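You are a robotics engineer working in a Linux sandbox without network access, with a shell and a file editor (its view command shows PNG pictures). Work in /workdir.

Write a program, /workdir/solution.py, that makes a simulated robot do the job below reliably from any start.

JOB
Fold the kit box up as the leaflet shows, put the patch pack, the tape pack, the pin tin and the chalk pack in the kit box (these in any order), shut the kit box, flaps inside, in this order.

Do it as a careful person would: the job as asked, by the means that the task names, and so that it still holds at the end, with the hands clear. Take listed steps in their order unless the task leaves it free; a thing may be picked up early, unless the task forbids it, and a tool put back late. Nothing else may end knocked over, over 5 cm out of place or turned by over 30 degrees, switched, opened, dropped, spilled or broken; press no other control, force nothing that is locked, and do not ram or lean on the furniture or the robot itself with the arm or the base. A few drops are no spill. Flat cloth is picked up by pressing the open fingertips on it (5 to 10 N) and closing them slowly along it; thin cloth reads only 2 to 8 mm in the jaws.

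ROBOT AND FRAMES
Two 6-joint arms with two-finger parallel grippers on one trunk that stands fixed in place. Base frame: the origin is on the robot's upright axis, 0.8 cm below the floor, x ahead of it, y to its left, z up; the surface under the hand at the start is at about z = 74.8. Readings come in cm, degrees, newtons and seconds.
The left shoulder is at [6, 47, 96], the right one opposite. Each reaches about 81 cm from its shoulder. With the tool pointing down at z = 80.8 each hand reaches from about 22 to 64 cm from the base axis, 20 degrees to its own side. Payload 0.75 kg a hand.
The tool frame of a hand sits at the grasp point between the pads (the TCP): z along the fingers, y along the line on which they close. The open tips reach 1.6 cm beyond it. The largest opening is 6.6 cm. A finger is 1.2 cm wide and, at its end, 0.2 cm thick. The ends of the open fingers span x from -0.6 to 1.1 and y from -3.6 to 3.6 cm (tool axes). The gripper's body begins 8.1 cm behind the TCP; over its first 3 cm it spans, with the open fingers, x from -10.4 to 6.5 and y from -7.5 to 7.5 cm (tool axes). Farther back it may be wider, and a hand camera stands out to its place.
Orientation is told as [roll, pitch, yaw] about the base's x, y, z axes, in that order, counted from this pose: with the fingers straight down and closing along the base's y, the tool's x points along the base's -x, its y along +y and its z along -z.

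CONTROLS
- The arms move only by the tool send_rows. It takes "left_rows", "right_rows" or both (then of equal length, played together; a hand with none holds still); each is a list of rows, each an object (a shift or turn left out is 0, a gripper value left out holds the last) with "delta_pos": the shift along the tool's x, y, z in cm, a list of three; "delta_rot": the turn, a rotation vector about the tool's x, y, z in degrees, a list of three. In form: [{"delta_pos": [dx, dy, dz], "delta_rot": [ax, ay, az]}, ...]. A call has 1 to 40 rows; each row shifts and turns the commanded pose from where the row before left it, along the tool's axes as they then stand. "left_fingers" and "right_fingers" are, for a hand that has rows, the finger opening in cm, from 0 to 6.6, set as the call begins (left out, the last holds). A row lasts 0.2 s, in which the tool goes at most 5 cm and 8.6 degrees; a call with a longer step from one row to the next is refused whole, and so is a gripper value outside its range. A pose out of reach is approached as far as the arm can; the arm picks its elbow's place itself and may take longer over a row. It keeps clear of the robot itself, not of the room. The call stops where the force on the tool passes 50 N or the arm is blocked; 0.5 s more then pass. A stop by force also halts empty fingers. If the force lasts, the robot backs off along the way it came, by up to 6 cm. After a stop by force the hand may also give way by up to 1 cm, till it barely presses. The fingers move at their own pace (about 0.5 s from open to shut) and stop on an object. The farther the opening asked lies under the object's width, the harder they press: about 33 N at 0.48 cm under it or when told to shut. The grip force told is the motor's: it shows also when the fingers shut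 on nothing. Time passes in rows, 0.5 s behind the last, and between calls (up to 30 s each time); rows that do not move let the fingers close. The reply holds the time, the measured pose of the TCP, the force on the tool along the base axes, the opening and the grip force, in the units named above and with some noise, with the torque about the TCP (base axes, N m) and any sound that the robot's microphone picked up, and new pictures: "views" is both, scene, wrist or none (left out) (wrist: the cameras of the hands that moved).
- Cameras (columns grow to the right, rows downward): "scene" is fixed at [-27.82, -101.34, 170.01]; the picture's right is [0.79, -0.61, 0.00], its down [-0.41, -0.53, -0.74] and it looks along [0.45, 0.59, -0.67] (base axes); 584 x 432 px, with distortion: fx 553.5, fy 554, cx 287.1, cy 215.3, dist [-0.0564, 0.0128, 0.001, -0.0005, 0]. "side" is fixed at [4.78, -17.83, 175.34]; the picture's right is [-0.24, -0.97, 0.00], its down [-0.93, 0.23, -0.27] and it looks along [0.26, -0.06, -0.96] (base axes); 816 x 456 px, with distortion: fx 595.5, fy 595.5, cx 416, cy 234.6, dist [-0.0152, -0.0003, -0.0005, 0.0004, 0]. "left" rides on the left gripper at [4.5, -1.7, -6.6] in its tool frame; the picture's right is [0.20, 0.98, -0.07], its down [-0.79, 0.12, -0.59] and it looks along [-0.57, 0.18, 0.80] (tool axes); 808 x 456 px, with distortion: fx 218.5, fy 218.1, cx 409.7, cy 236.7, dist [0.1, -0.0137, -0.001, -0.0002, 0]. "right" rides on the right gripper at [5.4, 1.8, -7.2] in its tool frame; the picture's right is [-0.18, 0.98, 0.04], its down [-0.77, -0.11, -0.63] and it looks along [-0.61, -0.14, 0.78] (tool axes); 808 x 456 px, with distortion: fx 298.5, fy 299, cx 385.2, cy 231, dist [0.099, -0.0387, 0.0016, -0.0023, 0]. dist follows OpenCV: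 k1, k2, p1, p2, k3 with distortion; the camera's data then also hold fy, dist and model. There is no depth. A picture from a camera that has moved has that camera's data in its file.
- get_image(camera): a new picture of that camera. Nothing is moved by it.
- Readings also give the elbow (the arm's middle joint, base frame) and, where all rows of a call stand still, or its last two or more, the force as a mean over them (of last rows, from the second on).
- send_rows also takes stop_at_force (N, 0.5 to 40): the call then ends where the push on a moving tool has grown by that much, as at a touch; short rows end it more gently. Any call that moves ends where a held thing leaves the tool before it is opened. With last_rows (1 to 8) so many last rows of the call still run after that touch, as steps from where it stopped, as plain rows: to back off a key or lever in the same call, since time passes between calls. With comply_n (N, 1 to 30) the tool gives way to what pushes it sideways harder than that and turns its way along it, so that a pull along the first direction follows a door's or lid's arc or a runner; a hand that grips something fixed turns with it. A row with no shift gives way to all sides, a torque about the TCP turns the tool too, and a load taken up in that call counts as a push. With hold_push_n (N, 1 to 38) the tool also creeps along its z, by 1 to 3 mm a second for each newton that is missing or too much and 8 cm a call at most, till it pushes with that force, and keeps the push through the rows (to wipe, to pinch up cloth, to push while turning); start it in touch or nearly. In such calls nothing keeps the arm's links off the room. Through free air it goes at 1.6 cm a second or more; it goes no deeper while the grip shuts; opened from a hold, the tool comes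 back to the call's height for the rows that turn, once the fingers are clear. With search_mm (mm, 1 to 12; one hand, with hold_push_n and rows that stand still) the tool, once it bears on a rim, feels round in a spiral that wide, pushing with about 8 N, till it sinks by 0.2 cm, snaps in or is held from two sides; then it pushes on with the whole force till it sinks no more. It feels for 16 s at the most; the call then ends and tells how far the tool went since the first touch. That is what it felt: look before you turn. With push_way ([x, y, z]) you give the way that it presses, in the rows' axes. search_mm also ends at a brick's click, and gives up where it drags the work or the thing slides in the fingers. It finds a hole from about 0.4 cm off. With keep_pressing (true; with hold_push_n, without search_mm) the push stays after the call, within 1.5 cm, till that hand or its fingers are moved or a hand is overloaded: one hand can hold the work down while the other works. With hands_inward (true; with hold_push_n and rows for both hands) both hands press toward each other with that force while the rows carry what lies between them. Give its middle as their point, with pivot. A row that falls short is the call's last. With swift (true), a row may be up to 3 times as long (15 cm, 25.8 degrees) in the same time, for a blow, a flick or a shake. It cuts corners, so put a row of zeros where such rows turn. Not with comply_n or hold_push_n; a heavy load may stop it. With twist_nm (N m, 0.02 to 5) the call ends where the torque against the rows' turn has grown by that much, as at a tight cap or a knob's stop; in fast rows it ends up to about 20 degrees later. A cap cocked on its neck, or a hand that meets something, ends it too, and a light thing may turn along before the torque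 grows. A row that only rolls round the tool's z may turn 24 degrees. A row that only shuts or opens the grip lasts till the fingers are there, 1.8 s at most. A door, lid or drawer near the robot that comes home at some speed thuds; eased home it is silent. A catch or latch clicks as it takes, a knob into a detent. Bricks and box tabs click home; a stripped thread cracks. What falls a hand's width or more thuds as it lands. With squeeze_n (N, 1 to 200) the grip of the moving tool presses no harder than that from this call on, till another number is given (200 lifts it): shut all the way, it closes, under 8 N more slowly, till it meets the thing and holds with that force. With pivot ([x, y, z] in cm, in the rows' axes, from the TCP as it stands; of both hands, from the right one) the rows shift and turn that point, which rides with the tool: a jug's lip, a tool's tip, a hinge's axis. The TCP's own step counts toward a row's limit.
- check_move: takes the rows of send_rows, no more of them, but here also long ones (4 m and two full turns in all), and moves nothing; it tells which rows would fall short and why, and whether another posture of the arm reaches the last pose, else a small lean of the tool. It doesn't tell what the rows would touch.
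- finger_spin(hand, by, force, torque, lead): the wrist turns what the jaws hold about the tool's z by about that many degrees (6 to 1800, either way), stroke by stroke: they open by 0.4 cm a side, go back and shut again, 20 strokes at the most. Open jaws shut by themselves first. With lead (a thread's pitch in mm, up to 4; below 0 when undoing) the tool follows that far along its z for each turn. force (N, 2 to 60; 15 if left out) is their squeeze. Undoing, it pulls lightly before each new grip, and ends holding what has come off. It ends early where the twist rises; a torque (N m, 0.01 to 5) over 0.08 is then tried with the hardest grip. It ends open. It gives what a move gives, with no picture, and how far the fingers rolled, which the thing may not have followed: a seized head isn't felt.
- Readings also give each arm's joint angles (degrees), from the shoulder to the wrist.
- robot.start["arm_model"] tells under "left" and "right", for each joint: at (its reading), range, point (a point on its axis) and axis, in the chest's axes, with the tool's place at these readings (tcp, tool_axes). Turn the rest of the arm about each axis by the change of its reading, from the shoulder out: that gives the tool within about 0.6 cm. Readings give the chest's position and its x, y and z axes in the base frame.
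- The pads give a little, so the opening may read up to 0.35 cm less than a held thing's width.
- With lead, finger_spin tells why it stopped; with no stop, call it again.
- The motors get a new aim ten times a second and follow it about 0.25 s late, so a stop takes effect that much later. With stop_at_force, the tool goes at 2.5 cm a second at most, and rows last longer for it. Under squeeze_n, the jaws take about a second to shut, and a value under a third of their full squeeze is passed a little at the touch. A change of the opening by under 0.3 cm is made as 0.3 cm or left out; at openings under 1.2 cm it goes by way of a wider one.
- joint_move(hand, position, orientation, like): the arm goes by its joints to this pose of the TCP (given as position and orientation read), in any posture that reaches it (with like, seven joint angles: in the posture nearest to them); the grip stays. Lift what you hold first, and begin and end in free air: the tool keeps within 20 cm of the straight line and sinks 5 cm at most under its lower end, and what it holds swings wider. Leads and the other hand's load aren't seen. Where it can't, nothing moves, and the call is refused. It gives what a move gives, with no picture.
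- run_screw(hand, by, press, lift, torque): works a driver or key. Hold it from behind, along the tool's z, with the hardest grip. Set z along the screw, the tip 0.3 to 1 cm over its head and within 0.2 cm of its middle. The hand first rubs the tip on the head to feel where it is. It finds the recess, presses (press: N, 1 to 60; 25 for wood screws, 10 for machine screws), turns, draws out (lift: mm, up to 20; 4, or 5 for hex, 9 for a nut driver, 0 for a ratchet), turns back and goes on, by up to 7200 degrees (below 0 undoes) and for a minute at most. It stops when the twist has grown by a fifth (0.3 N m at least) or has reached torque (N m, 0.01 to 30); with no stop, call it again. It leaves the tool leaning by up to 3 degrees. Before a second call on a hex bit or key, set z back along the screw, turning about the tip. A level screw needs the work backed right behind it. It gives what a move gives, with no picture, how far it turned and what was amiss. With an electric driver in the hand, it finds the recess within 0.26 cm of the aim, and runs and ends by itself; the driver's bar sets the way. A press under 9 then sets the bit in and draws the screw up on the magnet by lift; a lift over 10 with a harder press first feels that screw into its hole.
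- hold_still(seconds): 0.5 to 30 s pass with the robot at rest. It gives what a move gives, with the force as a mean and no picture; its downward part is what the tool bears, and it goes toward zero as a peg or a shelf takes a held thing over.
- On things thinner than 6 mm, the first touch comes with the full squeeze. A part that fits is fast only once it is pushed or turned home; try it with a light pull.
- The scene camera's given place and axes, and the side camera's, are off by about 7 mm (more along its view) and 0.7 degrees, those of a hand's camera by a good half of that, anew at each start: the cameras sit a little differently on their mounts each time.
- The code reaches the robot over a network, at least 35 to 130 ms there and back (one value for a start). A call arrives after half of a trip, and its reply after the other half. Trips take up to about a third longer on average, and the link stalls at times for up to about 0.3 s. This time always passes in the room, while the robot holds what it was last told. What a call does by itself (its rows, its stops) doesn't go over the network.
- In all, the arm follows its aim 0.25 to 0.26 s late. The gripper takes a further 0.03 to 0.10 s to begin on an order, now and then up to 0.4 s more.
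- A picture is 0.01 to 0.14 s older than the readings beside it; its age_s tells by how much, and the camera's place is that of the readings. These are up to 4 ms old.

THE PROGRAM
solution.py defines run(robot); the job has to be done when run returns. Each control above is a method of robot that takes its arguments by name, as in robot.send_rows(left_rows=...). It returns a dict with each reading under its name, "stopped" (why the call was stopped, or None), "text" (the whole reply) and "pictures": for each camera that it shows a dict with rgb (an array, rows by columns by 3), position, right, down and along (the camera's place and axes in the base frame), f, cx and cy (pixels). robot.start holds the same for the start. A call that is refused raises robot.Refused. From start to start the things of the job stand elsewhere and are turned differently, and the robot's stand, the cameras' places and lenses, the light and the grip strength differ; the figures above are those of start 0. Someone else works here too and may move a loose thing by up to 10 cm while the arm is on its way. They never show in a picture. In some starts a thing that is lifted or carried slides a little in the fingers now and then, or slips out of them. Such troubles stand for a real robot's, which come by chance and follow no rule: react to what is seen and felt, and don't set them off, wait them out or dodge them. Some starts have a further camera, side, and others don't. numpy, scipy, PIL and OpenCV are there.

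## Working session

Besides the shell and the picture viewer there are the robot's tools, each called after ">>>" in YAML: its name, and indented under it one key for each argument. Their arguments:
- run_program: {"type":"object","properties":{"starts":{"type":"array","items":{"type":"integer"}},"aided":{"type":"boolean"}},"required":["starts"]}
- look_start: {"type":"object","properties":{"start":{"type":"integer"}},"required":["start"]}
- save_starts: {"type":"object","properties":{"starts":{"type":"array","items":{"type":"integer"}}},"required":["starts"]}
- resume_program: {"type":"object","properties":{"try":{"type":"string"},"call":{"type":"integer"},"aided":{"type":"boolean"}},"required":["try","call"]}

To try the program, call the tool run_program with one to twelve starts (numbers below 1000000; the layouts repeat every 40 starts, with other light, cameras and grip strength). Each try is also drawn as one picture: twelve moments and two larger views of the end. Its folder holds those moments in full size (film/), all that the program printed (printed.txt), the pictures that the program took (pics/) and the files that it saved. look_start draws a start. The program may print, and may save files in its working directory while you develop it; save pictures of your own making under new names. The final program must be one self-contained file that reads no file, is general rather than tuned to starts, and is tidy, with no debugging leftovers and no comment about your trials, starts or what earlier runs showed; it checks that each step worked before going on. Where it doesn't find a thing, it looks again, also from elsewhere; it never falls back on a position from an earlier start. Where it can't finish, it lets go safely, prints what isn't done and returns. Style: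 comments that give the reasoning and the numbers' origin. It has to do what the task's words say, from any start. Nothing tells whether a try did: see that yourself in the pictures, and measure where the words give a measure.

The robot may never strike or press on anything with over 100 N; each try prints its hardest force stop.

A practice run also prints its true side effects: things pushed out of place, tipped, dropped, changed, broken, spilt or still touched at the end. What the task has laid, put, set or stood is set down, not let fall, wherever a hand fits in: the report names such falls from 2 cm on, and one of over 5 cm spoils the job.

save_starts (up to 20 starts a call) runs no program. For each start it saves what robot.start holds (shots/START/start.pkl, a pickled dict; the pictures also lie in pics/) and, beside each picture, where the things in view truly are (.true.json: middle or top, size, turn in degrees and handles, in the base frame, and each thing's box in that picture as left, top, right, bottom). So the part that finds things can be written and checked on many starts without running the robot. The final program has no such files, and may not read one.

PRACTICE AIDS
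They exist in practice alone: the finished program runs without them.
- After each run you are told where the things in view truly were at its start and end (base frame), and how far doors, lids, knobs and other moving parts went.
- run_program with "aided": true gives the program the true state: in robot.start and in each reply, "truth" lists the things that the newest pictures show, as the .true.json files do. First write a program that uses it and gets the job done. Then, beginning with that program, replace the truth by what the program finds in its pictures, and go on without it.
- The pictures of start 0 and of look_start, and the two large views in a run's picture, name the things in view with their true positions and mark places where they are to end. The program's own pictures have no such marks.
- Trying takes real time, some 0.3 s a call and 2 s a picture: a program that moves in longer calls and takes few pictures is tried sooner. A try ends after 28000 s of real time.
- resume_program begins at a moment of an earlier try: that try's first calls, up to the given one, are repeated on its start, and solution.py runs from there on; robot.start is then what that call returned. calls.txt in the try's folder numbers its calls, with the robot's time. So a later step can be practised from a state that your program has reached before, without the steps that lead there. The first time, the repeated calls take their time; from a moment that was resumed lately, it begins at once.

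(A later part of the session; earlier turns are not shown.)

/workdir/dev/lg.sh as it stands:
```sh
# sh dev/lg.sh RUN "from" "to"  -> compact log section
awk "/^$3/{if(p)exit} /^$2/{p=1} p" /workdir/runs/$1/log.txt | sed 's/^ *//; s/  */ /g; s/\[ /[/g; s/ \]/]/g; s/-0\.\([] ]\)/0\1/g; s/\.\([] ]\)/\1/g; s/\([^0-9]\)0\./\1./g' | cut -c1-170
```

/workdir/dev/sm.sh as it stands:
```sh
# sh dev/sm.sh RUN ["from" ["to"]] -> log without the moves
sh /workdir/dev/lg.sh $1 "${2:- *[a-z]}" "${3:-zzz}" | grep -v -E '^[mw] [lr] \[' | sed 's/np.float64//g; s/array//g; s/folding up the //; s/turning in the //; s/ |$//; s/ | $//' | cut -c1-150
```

```bash
cd /workdir; cat src/p6.py
```

```text
# ---------------------------------------------------------------- the folding steps
# All poses in this part are in the box frame.

# One hand's share in a step: the poses that it goes through, and what they were made from.
Part = namedtuple("Part", "hand choice poses opening")


def bent(out, degrees):
    """The direction of a panel that lay towards `out` and is bent up by so many degrees."""
    return out * cos(degrees) + UP * sin(degrees)


def slanted(tilt, roll):
    """Tool axes with the fingers tilted towards +Y; at roll 0 they close along X."""
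    return turn(EX, tilt) @ turn(UP, roll) @ frame(-UP, EX)


def on_panel(angles, name, point):
    """Where a point, given on the flat blank, is when that panel is folded."""
    origin, axes = panel_poses(angles)[name]
    return origin + axes @ point


def holding_down(hand, y, tilts):
    """The ways for a shut hand to pin the flat card; a tilted fingertip stands on its corner."""
    axes = [slanted(tilt, roll) for tilt, roll in product(tilts, (0, 90, 180, 270))]
    return [Part(hand, None, [(EY * y + UP * (CARD + 0.5 * abs(a[2, 0])), a)], 0) for a in axes]


class Step:
    """A step of the leaflet.

    `peak` holds the angles to which it bends its creases, `result` those that they
    spring back to, `least` those that the next steps can do with, and `scans` all
    that a look afterwards has to reckon with.
    """
    name, peak, result, least, scans = "", {}, {}, {}, []
    rounds = 1           # how often it has to be done when all goes well
    slant = 0            # how far off plumb the look afterwards has to be
    drift = 0            # how far along Y the step before drags the box, which then has to stay there
    may_unfold = False   # whether card may spring up between the jaws as they let go

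    def roles(self, angles):
        """For each hand that is needed, the parts that it could play."""
        raise NotImplementedError

    def shortfall(self, scene):
        return max(least - scene.box.angles[name] for name, least in self.least.items())


class Crease(Step):
    """One finger pins the card inside the crease while the other draws the panel's edge over it.

    The jaws span little more than the panel, so this takes several rounds: the
    steeper the panel stands, the farther inside the first finger can be set.
    """
    rounds = 3

    def __init__(self, panel, middle, peak, least):
        self.name, self.panel = f"folding up the {panel}", panel
        self.peak, self.result, self.least = {panel: peak}, {panel: 0.6 * peak}, {panel: least}
        self.scans = [{panel: range(0, 112, 3)}]
        _, self.out, at, self.width, _ = PANELS[panel]
        self.crease = self.out * at + EY * middle

    def pose(self, flip, inset, tilt, opening):
        across = bent(self.out, tilt)
        pinned = self.crease - self.out * inset + UP * 0.25
        return pinned + across * opening / 2, frame(-bent(self.out, tilt + 90), flip * across)

    def roles(self, angles):
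        first = 6.2 - self.width
        stages = (first, 0, OPEN), (first, 30, OPEN), (first, 50, OPEN), (3.2, 0, OPEN), (3.2, 45, 2.5)
        return [[Part(hand, flip, [self.pose(flip, *stage) for stage in stages], OPEN)
                 for hand, flip in product(HANDS, (1, -1))]]

    def run(self, job, part):
        start = job.box.angles[self.panel]
        if start < 17:
            self.lever(job, part.hand, part.choice)
        else:
            self.draw_over(job, part.hand, part.choice, start)

    def lever(self, job, hand, flip):
        """Nothing gets under a flat panel: squeeze against its edge and tip the hand.

        A new crease yields at about 6 N on the edge, which poor pads (friction 0.3) only give if
        the outer fingertip catches below the edge. So the hand is skewed till one corner of that
        tip is both lowest and foremost, and dips it into the table before it tips the other way.
        The inner finger bears the squeeze only if the arm pushes hard and leans inwards.
        """
        drive, inset = job.drive, 6.2 - self.width

        def pose(tilt, opening):
            point, axes = self.pose(flip, inset, tilt, opening)
            return point, axes @ turn(EY + flip * UP, 4)

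        job.press(hand, pose(-0.8, OPEN), OPEN, 30)
        drive.arms[hand].force -= job.box.pose()[1] @ self.out * 7
        drive.move(hand, fingers=0, squeeze_n=6, still=8)
        span = drive.opening(hand)
        for tilt, push in ((-2.4, 30), (-3.5, 30), (-3.5, 39), (-3.5, 39)):   # the inner finger lifts: hold the jaws
            drive.keep_push(hand, push)
            job.move(hand, pose(tilt, span), fingers=span)
        for tilt in (-2.4, -1.7, -0.7, *range(1, 18, 2), *range(21, 46, 3)):
            drive.keep_push(hand, 37)
            squeeze = np.interp(tilt, (-2.4, 1, 7, 15, 40), (6, 11, 15, 15, 7))   # once tipped, the push squeezes too
            job.move(hand, pose(tilt, drive.opening(hand)), fingers=0, squeeze_n=float(squeeze))
            if drive.opening(hand) < self.width - 0.6:
                drive.rise(hand, 3)
                raise Setback("the panel's edge slipped off the finger")
        drive.wait(5)
        for opening in (drive.opening(hand) + 0.4, OPEN):   # opening drives the lower finger into the table
            drive.arms[hand].force *= 0.5
            job.move(hand, pose(45, opening), fingers=opening, still=2)
        job.move(hand, *[pose(tilt, OPEN) for tilt in range(40, -1, -5)])

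    def strokes(self, start, inset):
        """Tilts and openings at which the panel's edge stays on one spot of the outer pad."""
        on_pad, strokes = self.width * sin(start) - 0.1, [(0, inset + self.width * cos(start))]
        for angle in np.linspace(start, self.peak[self.panel], 9)[1:]:
            edge = self.out * inset + bent(self.out, angle) * self.width
            rolling = np.degrees(np.arctan2(edge[2], edge @ self.out) - np.arcsin(min(on_pad / norm(edge), 1)))
            if rolling > 48 and angle < 103:   # the hand can tip no farther, and the edge would jam
                break
            tilt = min(max(rolling, angle - 85, strokes[-1][0]), strokes[-1][0] + 12, 45)
            strokes.append((tilt, max(edge @ bent(self.out, tilt), inset * sin(angle) / sin(angle - tilt))))
        return strokes

    def draw_over(self, job, hand, flip, start):
        inset = min(6.1 - self.width * cos(start), 4.3)
        strokes = self.strokes(start, inset)
        job.press(hand, self.pose(flip, inset, 0, OPEN), OPEN, 26)
        for tilt, opening in strokes:   # the jaws only push when asked for less than is between them
            job.drive.keep_push(hand, 26)
            job.move(hand, self.pose(flip, inset, tilt, opening - 0.2), fingers=opening - 0.4, squeeze_n=9, degrees=3)
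        job.drive.wait(8)
        for tilt, opening in strokes[:1:-1]:   # ease it back, or it would fling the blank about
            job.drive.keep_push(hand, 12)
            job.move(hand, self.pose(flip, inset, tilt, opening), fingers=opening)


class Ear(Step):
    """The outer finger sweeps an ear round its upright crease while the other hand pins the blank.

    It pushes low down and with its flat inner face: pushed at the top, the side wall
    would lean in and jam the ear on the floor.
    """
    OPENING = 4.5

    def __init__(self, side, end):
        self.panel, self.wall = f"{side} {end} ear", f"{side} side"
        self.name = f"turning in the {self.panel}"
        self.peak, self.result = {self.panel: 160}, {self.wall: 83, self.panel: 93}
        self.least = {self.wall: 72, self.panel: 86}
        self.scans = [{self.wall: range(35, 96, 3), self.panel: range(0, 112, 3)}]
        self.x, self.y = (1 if side == "far" else -1), (1 if end == "front" else -1)

    def pose(self, axes, angle):
        """The fingertip 4.2 cm out along the ear, half a finger behind it and 7 mm over the floor."""
        angles = {**dict.fromkeys(PANELS, 0), self.wall: 80, self.panel: angle}
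        foot = on_panel(angles, self.panel, (9.2 * self.x, 12 * self.y, -0.5))
        return foot * (1, 1, 0) + UP - EX * self.x * self.OPENING / 2, axes

    def righting(self, axes, leaning_at):
        """Come down outside the side wall's top edge, well clear of the ear, and push the wall upright."""
        outside = 9.7 + WALL * cos(leaning_at)
        return [(np.array([self.x * (x - self.OPENING / 2), 1 + 3 * self.y, z]), axes)
                for x, z in ((outside, 7.5), (outside, 3.5 * sin(leaning_at)), (8.7, 3.5))]

    def roles(self, angles):
        if self.y > 0:
            holds, hand, tilts = holding_down("right", -7, (15, 30, 40)), "left", (-4, -15)
        else:
            holds, hand, tilts = holding_down("left", 7, (-15, -30, -40)), "right", (12, 28)
        pushes = []
        for axes in (slanted(tilt, roll) for tilt, roll in product(tilts, (0, 180))):
            sweep = [self.pose(axes, angle) for angle in (-30, 45, 100, 160)]
            pushes.append(Part(hand, axes, sweep + self.righting(axes, 65), self.OPENING))
        return [holds, pushes]

    def stand_wall_up(self, job, push, leaning_at):
        path = self.righting(push.choice, leaning_at)
        job.move(push.hand, *path, step=1.2)
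        job.drive.wait(8)
        job.move(push.hand, *path[::-1])

    def run(self, job, hold, push):
        def arc(start, end):
            return [self.pose(push.choice, angle) for angle in np.linspace(start, end, 14)]

        job.press(hold.hand, hold.poses[0], 0, 24)
        sweep, back = arc(min(job.box.angles[self.panel], 85) - 30, self.peak[self.panel]), arc(150, 70)
        job.approach(push.hand, sweep[0], self.OPENING)
        if job.box.angles[self.wall] < 74:
            self.stand_wall_up(job, push, job.box.angles[self.wall] - 5)
        job.move(push.hand, shifted(sweep[0], UP * 6.5), *sweep, step=1)
        job.drive.wait(9)
        job.move(push.hand, *back, shifted(back[-1], UP * 6.5))
        self.stand_wall_up(job, push, 65)   # the ear has pushed it out that far


class LiftFront(Step):
    """Lift the front wall by the standing inner wall, so that a finger will fit under it."""
    name = "lifting the front wall"
    peak, result, least = {"front": 62}, {"front": 33}, {"front": 20}
    scans = [{"front": range(0, 61, 4), "inner": range(40, 91, 5)}]

    @staticmethod
    def pose(flip, front):
        upright = 78 + 0.4 * front   # the soft inner crease gives, so the hand need not turn fully
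        root = EY * 8.16 + UP * CARD / 2 + bent(EY, front) * 5.98
        return root + bent(EY, upright) * 1.5, frame(-bent(EY, upright), flip * EY)

    def roles(self, angles):
        return [holding_down("right", -3.5, (28, 38)),
                [Part("left", flip, [self.pose(flip, a) for a in (0, 62)], 3) for flip in (1, -1)]]

    def run(self, job, hold, lift):
        job.press("right", hold.poses[0], 0, 22)
        arc = [self.pose(lift.choice, a) for a in np.linspace(job.box.angles["front"], self.peak["front"], 12)]
        job.approach("left", arc[0], 4.5)
        job.pinch("left", arc[0], 12)
        job.move("left", *arc)
        job.drive.wait(8)
        job.move("left", *[self.pose(lift.choice, a) for a in (55, 48, 41, 34)])
        job.drive.move("left", fingers=4.5, still=2)


class RollFront(Step):
    """Roll the front wall over the ears, and press it down till its tabs click into the floor.

    The left hand's jaws are a fork: the outer finger stands the wall up and backs it,
    the inner one draws the inner wall over and down. The right hand pins the blank
    meanwhile, and then presses on the fold that the fork holds together.
    """
    name, may_unfold = "locking the front wall", True
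    result = peak = dict.fromkeys(
        ("front", "rim", "inner", "far side", "near side", "far front ear", "near front ear"), 90)
    scans = [{"front": range(20, 91, 5), "rim": (0, 20, 40, 60, 85), "inner": (65, 80, 95)},
             {"far side": range(70, 91, 4)}, {"near side": range(70, 91, 4)}]
    # Height of the outer fingertip, tilt and opening. The jaws narrow while they are still
    # high, so that the inner fingertip lands on the inner wall's face and not on its edge.
    OVER = ((5.2, 48, 4.2), (3.8, 45, 4.6), (3.6, 30, 4.2), (3.4, 22, 4.0), (3.2, 15, 3.7),
            (3.0, 5, 3.4), (2.5, 0, 2.8), (1.7, 0, 2.4), (1.7, 0, 1.6), (1.7, 0, 0.8))

    @staticmethod
    def fork(flip, y, z, tilt, opening):
        return np.array([3, y, z]) - bent(EY, -tilt) * opening / 2, frame(-bent(EY, 90 - tilt), flip * EY)

    def roles(self, angles):
        stages = (16, 1, 40, OPEN), (8.1, 5.2, 48, OPEN), (8.5, 2.5, 0, 2.8)
        on_fold = [(np.array([-7, 7.75, 5.85]), turn(EY, -lean) @ slanted(tilt, roll))
                   for (tilt, lean), roll in product(((15, 28), (30, 15), (28, 28)), (0, 180))]
        return [[hold._replace(poses=hold.poses + [pose])
                 for pose, hold in product(on_fold, holding_down("right", -3.5, [33]))],
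                [Part("left", flip, [self.fork(flip, *stage) for stage in stages], 4) for flip in (1, -1)]]

    def shortfall(self, scene):
        return max(80 - scene.box.angles["front"], 3 * (not scene.box.clicked))

    def run(self, job, hold, roll):
        job.press("right", hold.poses[0], 0, 22)
        if job.box.angles["front"] < 80:
            self.stand_up(job, roll.choice)
            self.roll_over(job, roll.choice, self.OVER)
        else:
            job.approach("left", roll.poses[-1], 2.8)
            self.roll_over(job, roll.choice, self.OVER[-4:])
        job.box.angles.update(self.result)
        job.drive.rise("right", 9)
        self.press_home(job, hold.poses[1], roll.choice)

    def stand_up(self, job, flip):
        front = np.clip(job.box.angles["front"], 30, 70)
        round_the_rim = [(front, 9.2, 25), (front - 8, 8.4, 30), (front - 23, 6.5, 35)]
        rising = np.linspace((front - 20, 4.2, 35), (92, 5, 48), 6)
        path = [self.fork(flip, 8.31 + radius * cos(angle), CARD / 2 + radius * sin(angle), tilt, OPEN)
                for angle, radius, tilt in [*round_the_rim, *rising]]
        job.approach("left", path[0], OPEN, height=3)
        job.move("left", *path, step=0.7, squeeze_n=200)
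        job.drive.settle("left", most=2)
        job.drive.move("left")
        job.drive.wait(5)

    def roll_over(self, job, flip, stages):
        drive = job.drive
        for z, tilt, opening in stages:
            job.move("left", self.fork(flip, 8.3, z, tilt, opening), fingers=opening, step=0.4, degrees=3, still=2)
            for _ in range(3 if opening < 3 else 9):   # it creeps over the ears' top edges
                if drive.at("left")[0][2] - drive.aim("left")[0][2] < 0.65:
                    break
                drive.wait(5)
            if drive.opening("left") > opening + 0.9:
                raise Setback("the inner wall stands crosswise in the jaws")

    def press_home(self, job, on_fold, flip):
        """Only the fold's inner 5 mm give leverage, and the fork has drawn the box along: look first.

        The fork's grip would hold the inner wall up, so it bears down too. The robot stops at 50 N.
        """
        drive, clicks = job.drive, job.drive.clicks
        refit([job.approach("right", on_fold, 0)], job.box)
        for across in (0, -0.25, 0.25):
            drive.press("right", job.box.to_world(shifted(on_fold, EY * across)), 15)
            for push, fork_push in ((22, 0), (28, 0), (33, 0), (37, 8), (39, 16), (40, 23), (41, 29), (41, 33)):
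                if drive.at("right")[0][2] > job.box.table + WALL - 0.6:   # or else it has slid off
                    drive.keep_push("right", push)
                drive.keep_push("left", fork_push)
                drive.move_both({hand: [drive.aim(hand)] for hand in HANDS}, still=2)
                drive.wait(2)
            drive.arms["left"].force = np.zeros(3)
            drive.move("left", drive.at("left"))
            drive.move("left", fingers=1.6, still=2)
            drive.wait(5)
            job.box.clicked |= drive.clicks > clicks
            drive.rise("right", 3)
            if drive.clicks > clicks:
                return
            self.roll_over(job, flip, self.OVER[-2:])


def on_lid(back, total, along, inside, x=0.0):
    """A point so far along the lid and off its inner face; total = back wall's angle + lid's."""
    crease = np.array([x, -8.16, CARD / 2]) + bent(-EY, back) * WALL
    return crease + bent(-EY, total) * along + bent(-EY, total + 90) * inside


class RaiseLid(Step):
    """Stand the back wall and the lid up by a wing; they spring back far enough to pack the box."""
    name = "raising the back wall and the lid"
    peak, result = {"back": 90, "lid": 20}, {"back": 44, "lid": 3}
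    scans = [{"back": range(0, 70, 6), "lid": np.arange(-12, 60, 1.5)}]
    swings = ((10, 28), 0.5), ((92, 109), 9), ((47, 53), 0.5)   # back wall's and total angle, seconds there
    holds = holding_down("left", 1.5, (-30, -38))

    @staticmethod
    def pose(choice, back, total, out=3.3):
        """The hand turns with the lid till it leans `most` degrees; then the wing turns between the pads."""
        side, flip, most = choice
        along = bent(-EY, total)
        across = side * EX * cos(68) + bent(-EY, total + 90) * sin(68)
        slant = min(55, most - total)
        axes = frame(-along * cos(slant) - across * sin(slant), flip * np.cross(along, across))
        return on_lid(back, total, 12.1, 0, side * 8.2) + across * out + axes[:, 2], axes

    def roles(self, angles):
        stages = np.linspace((angles["back"], angles["back"] + angles["lid"]), self.swings[-2][0], 3)
        return [self.holds, [Part("right", choice, [self.pose(choice, *stage) for stage in stages], 3)
                             for choice in product((1, -1), (1, -1), (110, 98))]]

    def shortfall(self, scene):
        return 36 - scene.box.lid_angles()[1]

    def run(self, job, hold, lift):
        job.press("left", hold.poses[0], 0, 16)
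        start = job.box.lid_angles()
        job.approach("right", self.pose(lift.choice, *start), 4, height=6)
        job.pinch("right", self.pose(lift.choice, *start), 8)
        for (back, total), seconds in self.swings:
            goal = back, total + 5 * min(job.rounds, 2)
            job.move("right", *[self.pose(lift.choice, *at) for at in np.linspace(start, goal, 8)], step=1)
            job.drive.wait(seconds)
            start = goal
        job.drive.move("right", fingers=3, still=2)
        job.move("right", self.pose(lift.choice, *start, out=8))


class TiltLid(RaiseLid):
    """Break in the lid's crease till the lid stands about upright by itself.

    The next step has no hand free to hold the box, and would only push it along by a lid that leans back.
    """
    name = "bending the lid forwards"
    peak, result = {"back": 52, "lid": 70}, {"back": 46, "lid": 36}
    swings = ((52, 122), 8), ((47, 84), 0.5)
    holds = [Part("left", None, [(np.array([0, 7.6, WALL + CARD + 0.1]), slanted(tilt, roll))], 0)
             for tilt, roll in product((-15, -28), (0, 180))]

    def shortfall(self, scene):
        return 76 - scene.box.lid_angles()[1]


class WingsIn(Step):
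    """Both hands squeeze the wings in and lower the lid till the side walls hold them.

    The wings pass the back ears only if the back wall stands upright. So the hands drag
    the box 6 cm forwards by its lid, and the table's friction pulls that wall up. They
    squeeze 1.5 cm from the creases, where the wings push back hard enough not to slip.
    """
    name = "bringing the lid's wings inside"
    result = {"back": 86, "lid": 58, "far wing": 86, "near wing": 86}
    peak = result
    scans = [{"back": range(24, 91, 6), "lid": np.arange(6, 92, 1.5)},
             {"tuck": range(0, 112, 4)}, {"far wing": range(40, 92, 4)}, {"near wing": range(40, 92, 4)}]

    @staticmethod
    def pose(side, choice, back, total, x, inside, drag=0):
        tilt, flip = choice
        axes = frame(turn(EX, side * tilt) @ bent(-side * EX, -62), flip * np.array([side, 0.15, 0]))
        return on_lid(back, total, 10.5, inside, side * x) + EY * drag, axes

    def roles(self, angles):
        stages = (46, 80, 14, 0), (46, 80, 7.8, 1.5), (90, 158, 7.8, 1.5, 6), (90, 158, 12, 1.5, 6)
        return [[Part(hand, (side, choice), [self.pose(side, choice, *stage) for stage in stages], 0)
                 for choice in product((20, 0), (1, -1))] for hand, side in (("right", 1), ("left", -1))]

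    def shortfall(self, scene):
        return max((72, 125) - scene.box.lid_angles())

    def run(self, job, *parts):
        def move(*stages):
            job.drive.move_both({part.hand: [job.box.to_world(self.pose(*part.choice, *stage)) for stage in stages]
                                 for part in parts}, step=0.5)

        back, total = job.box.lid_angles()
        lowest = min(158 + 5 * job.rounds, 168)   # if it has sprung back out, the fingers had slid on the wings
        for part in parts:
            job.approach(part.hand, self.pose(*part.choice, back, total, 14, 0), 0, height=2)
        move((back, total, 12, 1.5), (back, total, 10, 1.5))
        for part in parts:
            job.drive.arms[part.hand].force = job.box.pose()[1] @ EX * -5.5 * part.choice[0]
        move((back, total, 7.8, 1.5))
        move(*[(back, total, 7.8, 1.5, drag) for back, total, drag in (
            (60, 100, 0), (72, 114, 1), (84, 125, 2), (90, 133, 3), (90, 141, 4), (90, 149, 5), (90, lowest, 6))])
        job.drive.wait(8)
        for part in parts:
            job.drive.arms[part.hand].force = np.zeros(3)
        move((90, lowest, 12, 1.5, 6))
        job.box.place = job.box.place + job.box.pose()[1] @ EY * 6


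class Shut(Step):
    """Lower the lid while the left hand steers the tuck flap past the front wall, and press it home."""
    name, slant, drift = "shutting the lid", 55, 6
    result = peak = {"back": 89, "lid": 91}
    scans = WingsIn.scans[:1]

    @staticmethod
    def on_top(axes, total):
        return on_lid(90, total, 9, -0.2), axes

    @staticmethod
    def on_tuck(axes, total, tuck):
        """Half a finger's thickness makes 12 degrees at the middle of the flap."""
        return on_lid(90, total, 15.35 + 2.45 * cos(tuck - 12), 2.45 * sin(tuck - 12)), axes

    def roles(self, angles):
        tops = [slanted(tilt, roll) for tilt, roll in product((20, 35), (0, 70, 110, 180, 250, 290))]
        return [[Part("right", axes, [self.on_top(axes, total) for total in (130, 182)], 0) for axes in tops],
                [Part("left", axes, [self.on_tuck(axes, 157, 50), self.on_tuck(axes, 168, 108)], 3)
                 for axes in (slanted(-55, 180), slanted(-55, 0))]]

    def shortfall(self, scene):
        return 175 - scene.box.lid_angles()[1]

    def run(self, job, top, tuck):
        drive, start = job.drive, min(job.box.lid_angles()[1] - 8, 157)
        job.approach("right", self.on_top(top.choice, start), 0, height=4)
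        job.move("right", *[self.on_top(top.choice, total) for total in np.linspace(start, 157, 4)], step=0.5)
        if job.box.lid_angles()[1] < 168:   # from 163 degrees on, the flap's edge is below the wall's top
            job.box.angles.update(back=90, lid=67)
            job.approach("left", self.on_tuck(tuck.choice, 157, 50), 3, height=4)
            job.move("left", *[self.on_tuck(tuck.choice, 157, angle) for angle in (50, 80, 108)], step=0.5)
            drive.move_both({"left": [job.box.to_world(self.on_tuck(tuck.choice, 168, 108))],
                             "right": [job.box.to_world(self.on_top(top.choice, 168))]}, step=0.4)
            if drive.at("right")[0][2] - drive.aim("right")[0][2] > 0.5:
                raise Setback("the tuck flap stands on the front wall")
            job.move("left", shifted(self.on_tuck(tuck.choice, 168, 108), EY * 7 + UP * 6))
        job.move("right", *[self.on_top(top.choice, total) for total in (168, 174, 180, 184)], step=0.3)
        drive.keep_push("right", 10)
        drive.move("right")
        drive.wait(12)
```

```bash
cd /workdir; cat src/p9.py
```

```text
# ---------------------------------------------------------------- the job

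# The leaflet's order. The sides stop at 135 degrees and the inner wall at 125; the wings are
# left springy so that they will grip the side walls; the tuck flap has to end past square.
STEPS = [
    Crease("far side", 0, peak=137, least=74), Crease("near side", 0, peak=137, least=74),
    Crease("inner", 0, peak=130, least=67),
    Ear("far", "back"), Ear("near", "back"), Ear("far", "front"), Ear("near", "front"),
    LiftFront(), RollFront(),
    Crease("near wing", -22.7, peak=105, least=50), Crease("far wing", -22.7, peak=105, least=50),
    Crease("tuck", 0, peak=172, least=96), RaiseLid(),
    # Front row first: its things are held along Y, where the back row would be in the fingers' way.
    Pack("tape pack", (-2.75, 2.9, 0)), Pack("pin tin", (4.5, 2.6, 0)),
    Pack("patch pack", (-3.0, -3.0, 0)), Pack("chalk pack", (3.7, -3.3, 90)),
    TiltLid(), WingsIn(), Shut()]

# Fingertip x and y, tilt and heading of views that cover both arms' reach, from above the leaflet's top.
OVERVIEW = {"left": ((27, 5, 0, -10), (38, 12, 18, -20), (40, 30, 18, 0), (27, 33, 0, 10)),
            "right": ((27, -10, 0, 10), (38, -15, 18, 0), (40, -45, 12, -15), (27, -55, 0, -15), (27, -33, 0, 0))}


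class Job:
    """Goes through the steps, with a look at the box after each."""

    def __init__(self, robot):
        self.drive, self.scene = Drive(robot), Scene()
        self.box, self.pilot = self.scene.box, Pilot(self.drive, self.scene)
        self.planner, self.doubted, self.rounds = None, None, 0
        self.left_to_do, self.fetched = list(STEPS), []

    # ---- what the steps are made of

    def move(self, hand, *poses, **options):
        self.drive.move(hand, *map(self.box.to_world, poses), **options)

    def approach(self, hand, pose, fingers, height=None):
        """Go above a pose, clear of the walls, and make sure that the box is still where it was."""
        above = shifted(pose, UP * (height or 9 - pose[0][2]))
        self.pilot.make_room(hand)
        view = self.pilot.view_from(hand, self.box.to_world(above), fingers)
        self.pilot.at_work.add(hand)
        self.check_place(view)
        return view

    def check_place(self, view):
        """A close view can mislead: once a full look has borne the place out, it is not doubted again."""
        if self.doubted is None or norm(self.doubted[:2] - self.box.place[:2]) > 1.5:
            if seems_moved(view, self.box):
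                self.doubted = self.box.place
                raise Setback("the box seems to have been moved")

    def press(self, hand, pose, fingers, newtons):
        self.approach(hand, pose, fingers)
        self.drive.press(hand, self.box.to_world(pose), newtons)

    def pinch(self, hand, pose, newtons):
        self.move(hand, shifted(pose, -pose[1][:, 2] * 4.5), pose)
        self.drive.settle(hand)
        self.drive.move(hand, fingers=0, squeeze_n=newtons, still=6)
        if self.drive.opening(hand) < 0.1:
            raise Setback(f"the {hand} hand shut on nothing")

    def let_go(self, wide=False):
        """Open what grips and lift the working hands off; the lower one pins the card, so it comes last."""
        drive = self.drive
        for hand in sorted(self.pilot.at_work, key=lambda h: -drive.at(h)[0][2]):
            for _ in range(3):
                try:
                    grips = drive.arms[hand].shut or drive.reply[hand + "_gripper_force"] > 3
                    if drive.opening(hand) > 0.1 and (grips or wide):
                        drive.arms[hand].force *= 0.3
                        drive.move(hand, fingers=OPEN if wide else drive.opening(hand) + 2, still=2)
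                    drive.rise(hand, max(2, self.box.table + (14 if wide else 9) - drive.aim(hand)[0][2]))
                    break
                except Setback as setback:
                    print(f"  while letting go, {setback}")
        self.pilot.at_work.clear()

    # ---- looking

    def overview(self, shift=(0, 0, 0)):
        poses = {hand: [(np.array([x, y, 110.0]) + shift, leaning(heading, tilt, heading))
                        for x, y, tilt, heading in OVERVIEW[hand]] for hand in HANDS}
        return [view for hand in HANDS for view in self.pilot.views_from(hand, poses[hand])]

    def calibrated_views(self):
        """Find the blank and calibrate both arms on it; None if its outline does not fit them all."""
        for arm in self.drive.arms.values():
            arm.offset, arm.mount = np.zeros(6), camera_mount(self.drive.robot.start, arm.hand)
        self.scene.room, self.scene.things = None, {}
        views = self.overview()
        self.box.place = np.array([38.0, -15, 0])   # middle of the search: the right arm's half of the table
        search_place([view for view in views if view.arm.hand == "right"], self.box, 24, 60)
        calibrate(views, self.box, self.drive.arms.values())
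        self.scene.map(views)
        near = UP * np.array([[10], [17], [24]])
        for hand, y, count in (("right", -16, 3), ("right", 2, 7), ("left", 5, 8)):
            poses = self.pilot.viewpoints(hand, carried_by(self.box.pose(), EY * y)[0], near)
            views += self.pilot.views_from(hand, most_varied(hand, poses, count))
        return views if calibrate(views, self.box, self.drive.arms.values()) > 0.55 else None

    def survey(self):
        """Calibrate, find the things, map the table and plan where to work."""
        views = self.calibrated_views() or self.calibrated_views()
        if not views:
            raise Setback("the flat blank was not found in the pictures")
        self.scene.find(views)
        for name in SIZES:
            if name not in self.scene.things:
                self.look_for(name)
        self.scene.map(views)
        # The blank is best moved by a standing wall: begin with the side that can be folded where it lies.
        self.left_to_do[:2] = sorted(STEPS[:2], key=lambda side: Options(
            self.scene.room, side.roles(self.box.angles), self.box.angles, side.peak).best(self.box.place)[1])
        self.planner = Planner(self.scene, self.left_to_do)

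    def views_of(self, target, hands, distance=27, slant=0):
        """A view of a point by each hand named, each from another side, and `slant` to 35 degrees more off plumb."""
        views, sights = [], []
        for hand in hands:
            arm = self.drive.arms[hand]
            above_fingertips = carried_by(arm.mount, np.array([0, -0.31, 1]) * distance)   # as the picture has it
            poses = self.pilot.viewpoints(hand, target, above_fingertips)
            if poses:
                ways = np.array([unit(target - point - axes @ arm.mount[0]) for point, axes in poses])
                costs = np.array([norm(inverse(hand, pose)[0] - arm.q) for pose in poses])
                off_plumb = np.degrees(np.arccos(-ways[:, 2]))
                costs += 0.14 * np.abs(off_plumb - np.clip(off_plumb, slant, slant + 35))
                costs += sum(15 * np.maximum(0, ways @ sight - cos(45)) for sight in sights)
                views += self.pilot.views_from(hand, [poses[costs.argmin()]])
                sights.append(ways[costs.argmin()])
        return views

    def look(self, hands, scans=(), slant=0):
        """Measure the box again: its place, and the creases that may have been bent."""
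        box, cloud = self.box, folded_edges(self.box.angles)[0]
        panels = [name for scan in scans for name in scan] or ["floor"]
        middles = [cloud[EDGE_PANEL == list(PANELS).index(name)].mean(axis=0) for name in panels]
        target = carried_by(box.pose(), 0.75 * np.mean(middles, axis=0))[0]
        before = box.place, dict(box.angles)
        outcomes = [(0, *before)]
        for cameras, distance, reaches, enough in (((list(hands) * 2)[:2], 27, [2.5], 0.45),
                                                   (("right", "left", "right"), 27, [2.5, 6, 13], 0.35),
                                                   (("left", "right", "left", "right"), 38, [6, 13, 20], 0.3)):
            views = self.views_of(target, cameras, distance, slant)
            for reach in reaches if views else ():
                box.place, box.angles = before[0], dict(before[1])
                outcomes.append((track(views, box, scans, reach) - reach / 200, box.place, box.angles))
            share, box.place, box.angles = max(outcomes, key=lambda outcome: outcome[0])
            if share > enough:
                return views
        box.place, box.angles = before
        raise Setback("the box is not to be made out in the pictures")

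    def look_for(self, name):
        """A thing is not where it was: look round that spot, then over the whole table."""
        last = self.scene.things.get(name)
        if last and self.scene.find(self.views_of(last.middle, HANDS), name, within=15):
            return
        if not any(self.scene.find(self.overview(shift), name) for shift in ((0, 0, 0), (2, 7, -3))):
            raise Setback(f"the {name} is nowhere to be seen")

    # ---- doing

    def clear_ground(self, step, places, lane):
        """Set aside what is in a step's way. Far things are fetched early, while no lid stands before them."""
        now, later = (self.planner.needed_ground(steps, places) for steps in ([step], self.left_to_do))
        for name, thing in sorted(self.scene.things.items(), key=lambda item: -item[1].middle[1]):
            in_the_way = (np.ptp(lane, axis=0).any() and self.planner.moving().covers(lane, thing).any()
                          or step.peak and self.planner.options[step].covers(places[:1], thing).any())
            if in_the_way or reach_down("left", thing.middle) < -1.5 and self.fetched.count(name) < 3:
                print(f"  setting the {name} aside")
                self.fetched.append(name)
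                try:
                    set_aside(self, name, now, later)
                except Setback as setback:
                    if in_the_way:
                        raise
                    print(f"  {setback}")
                self.let_go()

    def make_ready(self, step):
        """Bring the box to its place for a step."""
        places = self.planner.places(self.left_to_do)
        lane = np.linspace(self.box.place, places[0], 8)
        self.clear_ground(step, places, lane)
        if np.ptp(lane, axis=0).any():
            print(f"  moving the box to {places[0].tolist()}")
            (grip,), _ = self.planner.moving().best(lane)
            self.move_box(grip, lane)
            self.let_go()
            self.look([grip.hand])

    def move_box(self, grip, lane):
        hand, pose, drive = grip.hand, grip.poses[0], self.drive
        if grip.choice == "pinch":
            self.approach(hand, pose, 3.5)
            self.pinch(hand, pose, 25)
        else:
            self.press(hand, pose, OPEN, 14)
        path = []
        for self.box.place in lane:
            path.append(self.box.to_world(pose))
        if grip.choice == "pinch":   # 3 mm up, so that the soft arm never bears on the table
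            drive.move(hand, *[shifted(p, UP * 0.3) for p in path], path[-1], step=1, degrees=3)
            return
        for goal in path[1:]:        # friction holds the soft arm back; aim ahead by as much
            drive.keep_push(hand, 14)
            drive.move(hand, shifted(goal, (drive.aim(hand)[0] - drive.at(hand)[0]) * (1, 1, 0)), step=0.6)
        drive.move(hand, path[-1])

    def carry_out(self, step):
        """Repeat a step till a look shows it done; each extra round is judged a little more mildly."""
        self.doubted, self.rounds, setbacks = None, 0, 0
        while self.rounds < step.rounds + 4 and setbacks < step.rounds + 6:
            hands, went_well = HANDS, False
            try:
                self.make_ready(step)
                parts, _ = self.planner.options[step].best(self.box.place)
                hands = [part.hand for part in parts]
                step.run(self, *parts)
                self.box.angles.update(step.result)
                went_well, self.rounds = True, self.rounds + 1
            except Setback as setback:
                print(f"  {setback}")
                setbacks += 1
            if self.pilot.at_work or not went_well:
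                self.let_go(step.may_unfold)
                self.look(hands, step.scans, step.slant)
            if step.shortfall(self.scene) <= 2 * max(0, self.rounds - step.rounds) and (went_well or step.result):
                return
        raise Setback(f"{step.name} did not succeed")

    def run(self):
        self.survey()
        while self.left_to_do:
            print(self.left_to_do[0].name)
            self.carry_out(self.left_to_do[0])
            self.left_to_do.pop(0)


def run(robot):
    job = Job(robot)
    try:
        job.run()
        print("The kit box is folded, packed and shut.")
    except Exception as trouble:   # whatever it is, the hands have to let go
        print(f"Stopped: {trouble}. Not done: {'; '.join(step.name for step in job.left_to_do)}.")
    job.let_go()
    for hand in HANDS:
        try:
            job.pilot.park(hand)
        except Setback as setback:
            print(f"The {hand} hand stays where it is: {setback}.")
```

```bash
cd /workdir; for r in 125 156 158 136 142 151 161 163 168; do echo "== $r"; sh dev/sm.sh 086_start$r bending zzz | head -22; done
```

```text
== 125
bending the lid forwards
[2116] look .73 [38.3 2.2 16.9] d[.1 0 .8] ba=48(48) li=33(33)
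bringing the lid's wings inside
moving the box to [34.0, -4.0, -37.5]
[2161] look .56 [34.2 -4.1 -36.2] d[.2 -.1 1.3]
[2212] look .09 [38.3 -2.5 -36.7] d[.6 -3.2 -.4] ba=54(48) li=90(35) tu=104(102) fw=84(59) nw=56(60)
[2227] look .11 [35.9 0 -31.6] d[-1.8 -.7 4.6] ba=91(48) li=59(35) tu=100(102) fw=88(59) nw=56(60)
[2227] look6 .14 [40.2 -2.9 -31.8] d[2.5 -3.7 4.4] ba=94(48) li=53(35) tu=64(102) fw=88(59) nw=63(60)
[2227] look13 .12 [33.1 -7.3 -32] d[-4.7 -8 4.3] ba=91(48) li=87(35) tu=80(102) fw=88(59) nw=64(60)
[2262] look6 .10 [40.4 -2.1 -34.9] d[2.7 -2.8 1.4] ba=86(48) li=71(35) tu=45(102) fw=87(59) nw=89(60)
[2262] look13 .76 [43.6 7.9 -31.8] d[5.9 7.2 4.5] ba=46(48) li=37(35) tu=101(102) fw=60(59) nw=62(60)
[2262] look20 .76 [43.6 7.9 -31.8] d[5.9 7.2 4.5] ba=46(48) li=37(35) tu=101(102) fw=60(59) nw=62(60)
moving the box to [34.0, -4.0, -37.5]
the box seems to have been moved
[2311] look .75 [43.7 7.9 -31.8] d[0 0 0] ba=47(48) li=36(35) tu=102(102) fw=59(59) nw=59(60)
moving the box to [34.0, -4.0, -37.5]
[2344] look .52 [34.4 -3.5 -36.4] d[.4 .5 1.1]
[2404] look .13 [36 .2 -27.2] d[-1.9 -1.1 9.2] ba=92(47) li=90(35) tu=104(102) fw=84(56) nw=56(56)
[2419] look .09 [36 .2 -27.5] d[-2 -1.1 8.9] ba=92(47) li=88(35) tu=104(102) fw=88(56) nw=60(56)
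[2419] look6 .14 [40.3 -1.9 -27.3] d[2.4 -3.2 9.1] ba=91(47) li=79(35) tu=104(102) fw=79(56) nw=76(56)
[2419] look13 .12 [33.8 -7.5 -27.6] d[-4.1 -8.8 8.8] ba=90(47) li=88(35) tu=79(102) fw=88(56) nw=64(56)
[2454] look6 .12 [40.9 -1.3 -27.1] d[2.9 -2.6 9.3] ba=81(47) li=60(35) tu=104(102) fw=88(56) nw=88(56)
== 156
bending the lid forwards
[2186] look .68 [30.5 -.1 -.6] d[.1 -.1 1.5] ba=47(46) li=35(36)
bringing the lid's wings inside
moving the box to [34.0, -6.0, -37.5]
[2219] look .57 [33.8 -5.7 -38.2] d[-.2 .3 -.7]
[2280] look .05 [37.8 .2 -41.5] d[.3 1.2 -3.3] ba=89(10) li=90(29) tu=104(103) fw=68(62) nw=60(65)
[2293] look .16 [40.3 1.8 -44.7] d[2.8 2.8 -6.5] ba=94(10) li=90(29) tu=44(103) fw=84(62) nw=84(65)
[2293] look6 .23 [42.4 4.3 -49.8] d[4.8 5.3 -11.6] ba=84(10) li=76(29) tu=104(103) fw=71(62) nw=84(65)
[2293] look13 .07 [31.8 .6 -68.7] d[-5.8 1.6 -30.4] ba=87(10) li=89(29) tu=83(103) fw=56(62) nw=75(65)
[2330] look6 .18 [39.8 3.9 -51.9] d[2.3 4.9 -13.7] ba=92(10) li=92(29) tu=11(103) fw=84(62) nw=83(65)
[2330] look13 .17 [39.9 4 -51.8] d[2.4 5 -13.5] ba=92(10) li=91(29) tu=15(103) fw=83(62) nw=84(65)
[2330] look20 .21 [42.1 6.1 34.8] d[4.6 7.1 73] ba=84(10) li=78(29) tu=80(103) fw=87(62) nw=57(65)
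Stopped: the box is not to be made out in the pictures Not done: bringing the lid's wings inside; shutting the lid.
sim 2366 real 1987
== 158
bending the lid forwards
[4508] look .71 [37.3 3.7 16.1] d[0 .1 .6] ba=49(47) li=30(31)
bringing the lid's wings inside
moving the box to [36.0, -4.0, -37.5]
[4546] look .52 [36.1 -3.9 -37.4] d[.1 .1 .1]
[4598] look .08 [42.4 -1.3 -23.5] d[2.7 -2.2 13.9] ba=89(48) li=88(36) tu=104(103) fw=52(44) nw=52(62)
[4614] look .06 [42 1.1 -27.9] d[2.3 .2 9.5] ba=90(48) li=91(36) tu=104(103) fw=84(44) nw=68(62)
[4614] look6 .15 [45.6 7.5 -17.3] d[5.9 6.6 20.1] ba=91(48) li=85(36) tu=103(103) fw=60(44) nw=81(62)
[4614] look13 .63 [46.5 7.9 -8.2] d[6.8 7 29.2] ba=50(48) li=34(36) tu=105(103) fw=48(44) nw=60(62)
moving the box to [36.0, -4.0, -37.5]
the box seems to have been moved
[4653] look .67 [46.5 7.9 -7.9] d[0 0 .4] ba=50(48) li=34(36) tu=103(103) fw=45(44) nw=65(62)
moving the box to [36.0, -4.0, -37.5]
[4683] look .53 [36.2 -3.8 -37.1] d[.2 .2 .4]
[4742] look .09 [40.2 3.4 -46.5] d[.4 2.4 -9.3] ba=90(48) li=89(34) tu=108(103) fw=82(48) nw=48(57)
[4758] look .06 [42.8 .6 -46.5] d[3 -.4 -9.4] ba=83(48) li=71(34) tu=60(103) fw=64(48) nw=67(57)
[4758] look6 .08 [40.3 5 -30.3] d[.6 4 6.9] ba=87(48) li=81(34) tu=104(103) fw=80(48) nw=63(57)
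[4758] look13 .39 [47 8.6 -25.6] d[7.2 7.6 11.5] ba=81(48) li=1(34) tu=113(103) fw=47(48) nw=56(57)
[4796] look6 .09 [40.1 5.7 -31] d[.4 4.7 6.1] ba=91(48?) li=88(34) tu=88(103) fw=83(48) nw=64(57)
[4796] look13 .70 [48.3 11.1 -25.2] d[8.5 10.1 12] ba=48(48?) li=34(34) tu=103(103) fw=50(48) nw=54(57)
[4796] look20 .70 [48.3 11.1 -25.2] d[8.5 10.1 12] ba=48(48?) li=34(34) tu=103(103) fw=51(48) nw=54(57)
moving the box to [36.0, -4.0, -37.5]
== 136
bending the lid forwards
[2133] look .60 [37.7 3.7 16.3] d[.1 .1 1.3] ba=48(48) li=32(32)
bringing the lid's wings inside
moving the box to [34.0, -6.0, -37.5]
[2174] look .60 [34 -5.9 -37.1] d[0 .1 .4]
[2233] look .72 [36.1 -2.5 -36.3] d[-1.5 -1.4 .8] ba=48(46?) li=27(31) tu=108(102) fw=61(62) nw=68(65)
moving the box to [34.0, -6.0, -37.5]
[2269] look .63 [34 -6 -37.7] d[0 0 -.2]
[2329] look .73 [35.9 -3.1 -36.9] d[-1.7 -1.8 .7] ba=80(44?) li=48(49) tu=103(102) fw=83(84) nw=85(84)
shutting the lid
[2394] look .66 [36.4 -2.6 -38.8] d[.5 .5 -1.8] ba=89(90) li=93(92)
The kit box is folded, packed and shut.
sim 2410 real 1994
== 142
bending the lid forwards
[2248] look .66 [37.9 3 15.4] d[-.1 0 .3] ba=48(47) li=30(30)
bringing the lid's wings inside
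moving the box to [36.0, -6.0, -37.5]
[2287] look .64 [35.9 -5.9 -37.3] d[-.1 .1 .2]
[2353] look .73 [37.3 -3.3 -37.8] d[-2.2 -2.2 -.5] ba=80(45?) li=47(48) tu=104(103) fw=87(83) nw=84(83)
shutting the lid
[2416] look .66 [37.9 -2.7 -38.9] d[.5 .6 -1.1] ba=89(90) li=93(92)
The kit box is folded, packed and shut.
sim 2432 real 2027
== 151
bending the lid forwards
[2182] look .64 [37.8 3.4 16.3] d[.1 .1 1.2] ba=45(48) li=36(34)
bringing the lid's wings inside
moving the box to [34.0, -4.0, -37.5]
[2228] look .61 [34 -4 -36.7] d[0 0 .8]
[2279] look .71 [35.8 -.9 -41.4] d[-1.8 -1.7 -4.7] ba=88(45?) li=60(58) tu=105(103) fw=88(87) nw=88(87)
shutting the lid
[2339] look .67 [35.8 -1.2 -41.4] d[0 -.3 0] ba=92(90) li=91(92)
The kit box is folded, packed and shut.
sim 2356 real 1968
== 161
bending the lid forwards
[2317] look .55 [29.7 -2.4 -1.5] d[-.4 -.2 -1.4] ba=48(47) li=33(32)
bringing the lid's wings inside
moving the box to [34.0, -8.0, -37.5]
[2358] look .54 [33.8 -8 -37.3] d[-.2 0 .2]
[2410] look .57 [35.1 -6 -40.9] d[-2.3 -2.8 -3.6] ba=90(44?) li=59(59) tu=102(103) fw=88(87) nw=87(87)
shutting the lid
[2472] look .48 [35.1 -6 -40.5] d[0 0 .4] ba=89(90) li=93(92)
The kit box is folded, packed and shut.
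sim 2487 real 2001
== 163
bending the lid forwards
[2319] look .15 [40.7 4.1 20.2] d[2.6 1.1 3.8] ba=47(48) li=36(35)
[2332] look .14 [40.4 4.8 21.3] d[2.2 1.7 4.8] ba=39(48) li=45(35)
[2332] look6 .30 [44.9 6.7 17.6] d[6.7 3.7 1.1] ba=30(48) li=35(35)
[2332] look13 .17 [49.7 8.2 17.4] d[11.6 5.2 .9] ba=55(48) li=6(35)
[2362] look6 .62 [38.3 3.1 17.7] d[.1 0 1.2] ba=47(48?) li=36(35)
[2362] look13 .15 [41.9 2.8 4.2] d[3.8 -.2 -12.3] ba=55(48?) li=30(35)
[2362] look20 .30 [42.1 4.3 17.2] d[3.9 1.2 .7] ba=47(48?) li=36(35)
bringing the lid's wings inside
moving the box to [34.0, -6.0, -37.5]
[2425] look .49 [34 -6 -36.3] d[0 0 1.2]
[2479] look .67 [35.8 -3 -40.6] d[-1.7 -1.8 -4.3] ba=89(90) li=59(58) tu=104(103) fw=87(87) nw=87(88)
shutting the lid
[2542] look .48 [35.9 -2.9 -40.8] d[.1 .1 -.2] ba=89(89) li=93(93)
The kit box is folded, packed and shut.
sim 2558 real 2081
== 168
bending the lid forwards
[2156] look .57 [38 2.8 17.9] d[.1 0 1.8] ba=45(45) li=38(39)
bringing the lid's wings inside
moving the box to [34.0, -6.0, -37.5]
[2198] look .68 [34.1 -5.7 -36.4] d[.1 .3 1.1]
[2250] look .68 [36 -2.8 -39.3] d[-1.7 -1.9 -2.9] ba=89(44?) li=58(60) tu=105(103) fw=88(87) nw=87(89)
shutting the lid
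[2313] look .55 [36.2 -2.8 -39.3] d[.1 0 .1] ba=91(90) li=92(92)
The kit box is folded, packed and shut.
sim 2329 real 1921
```

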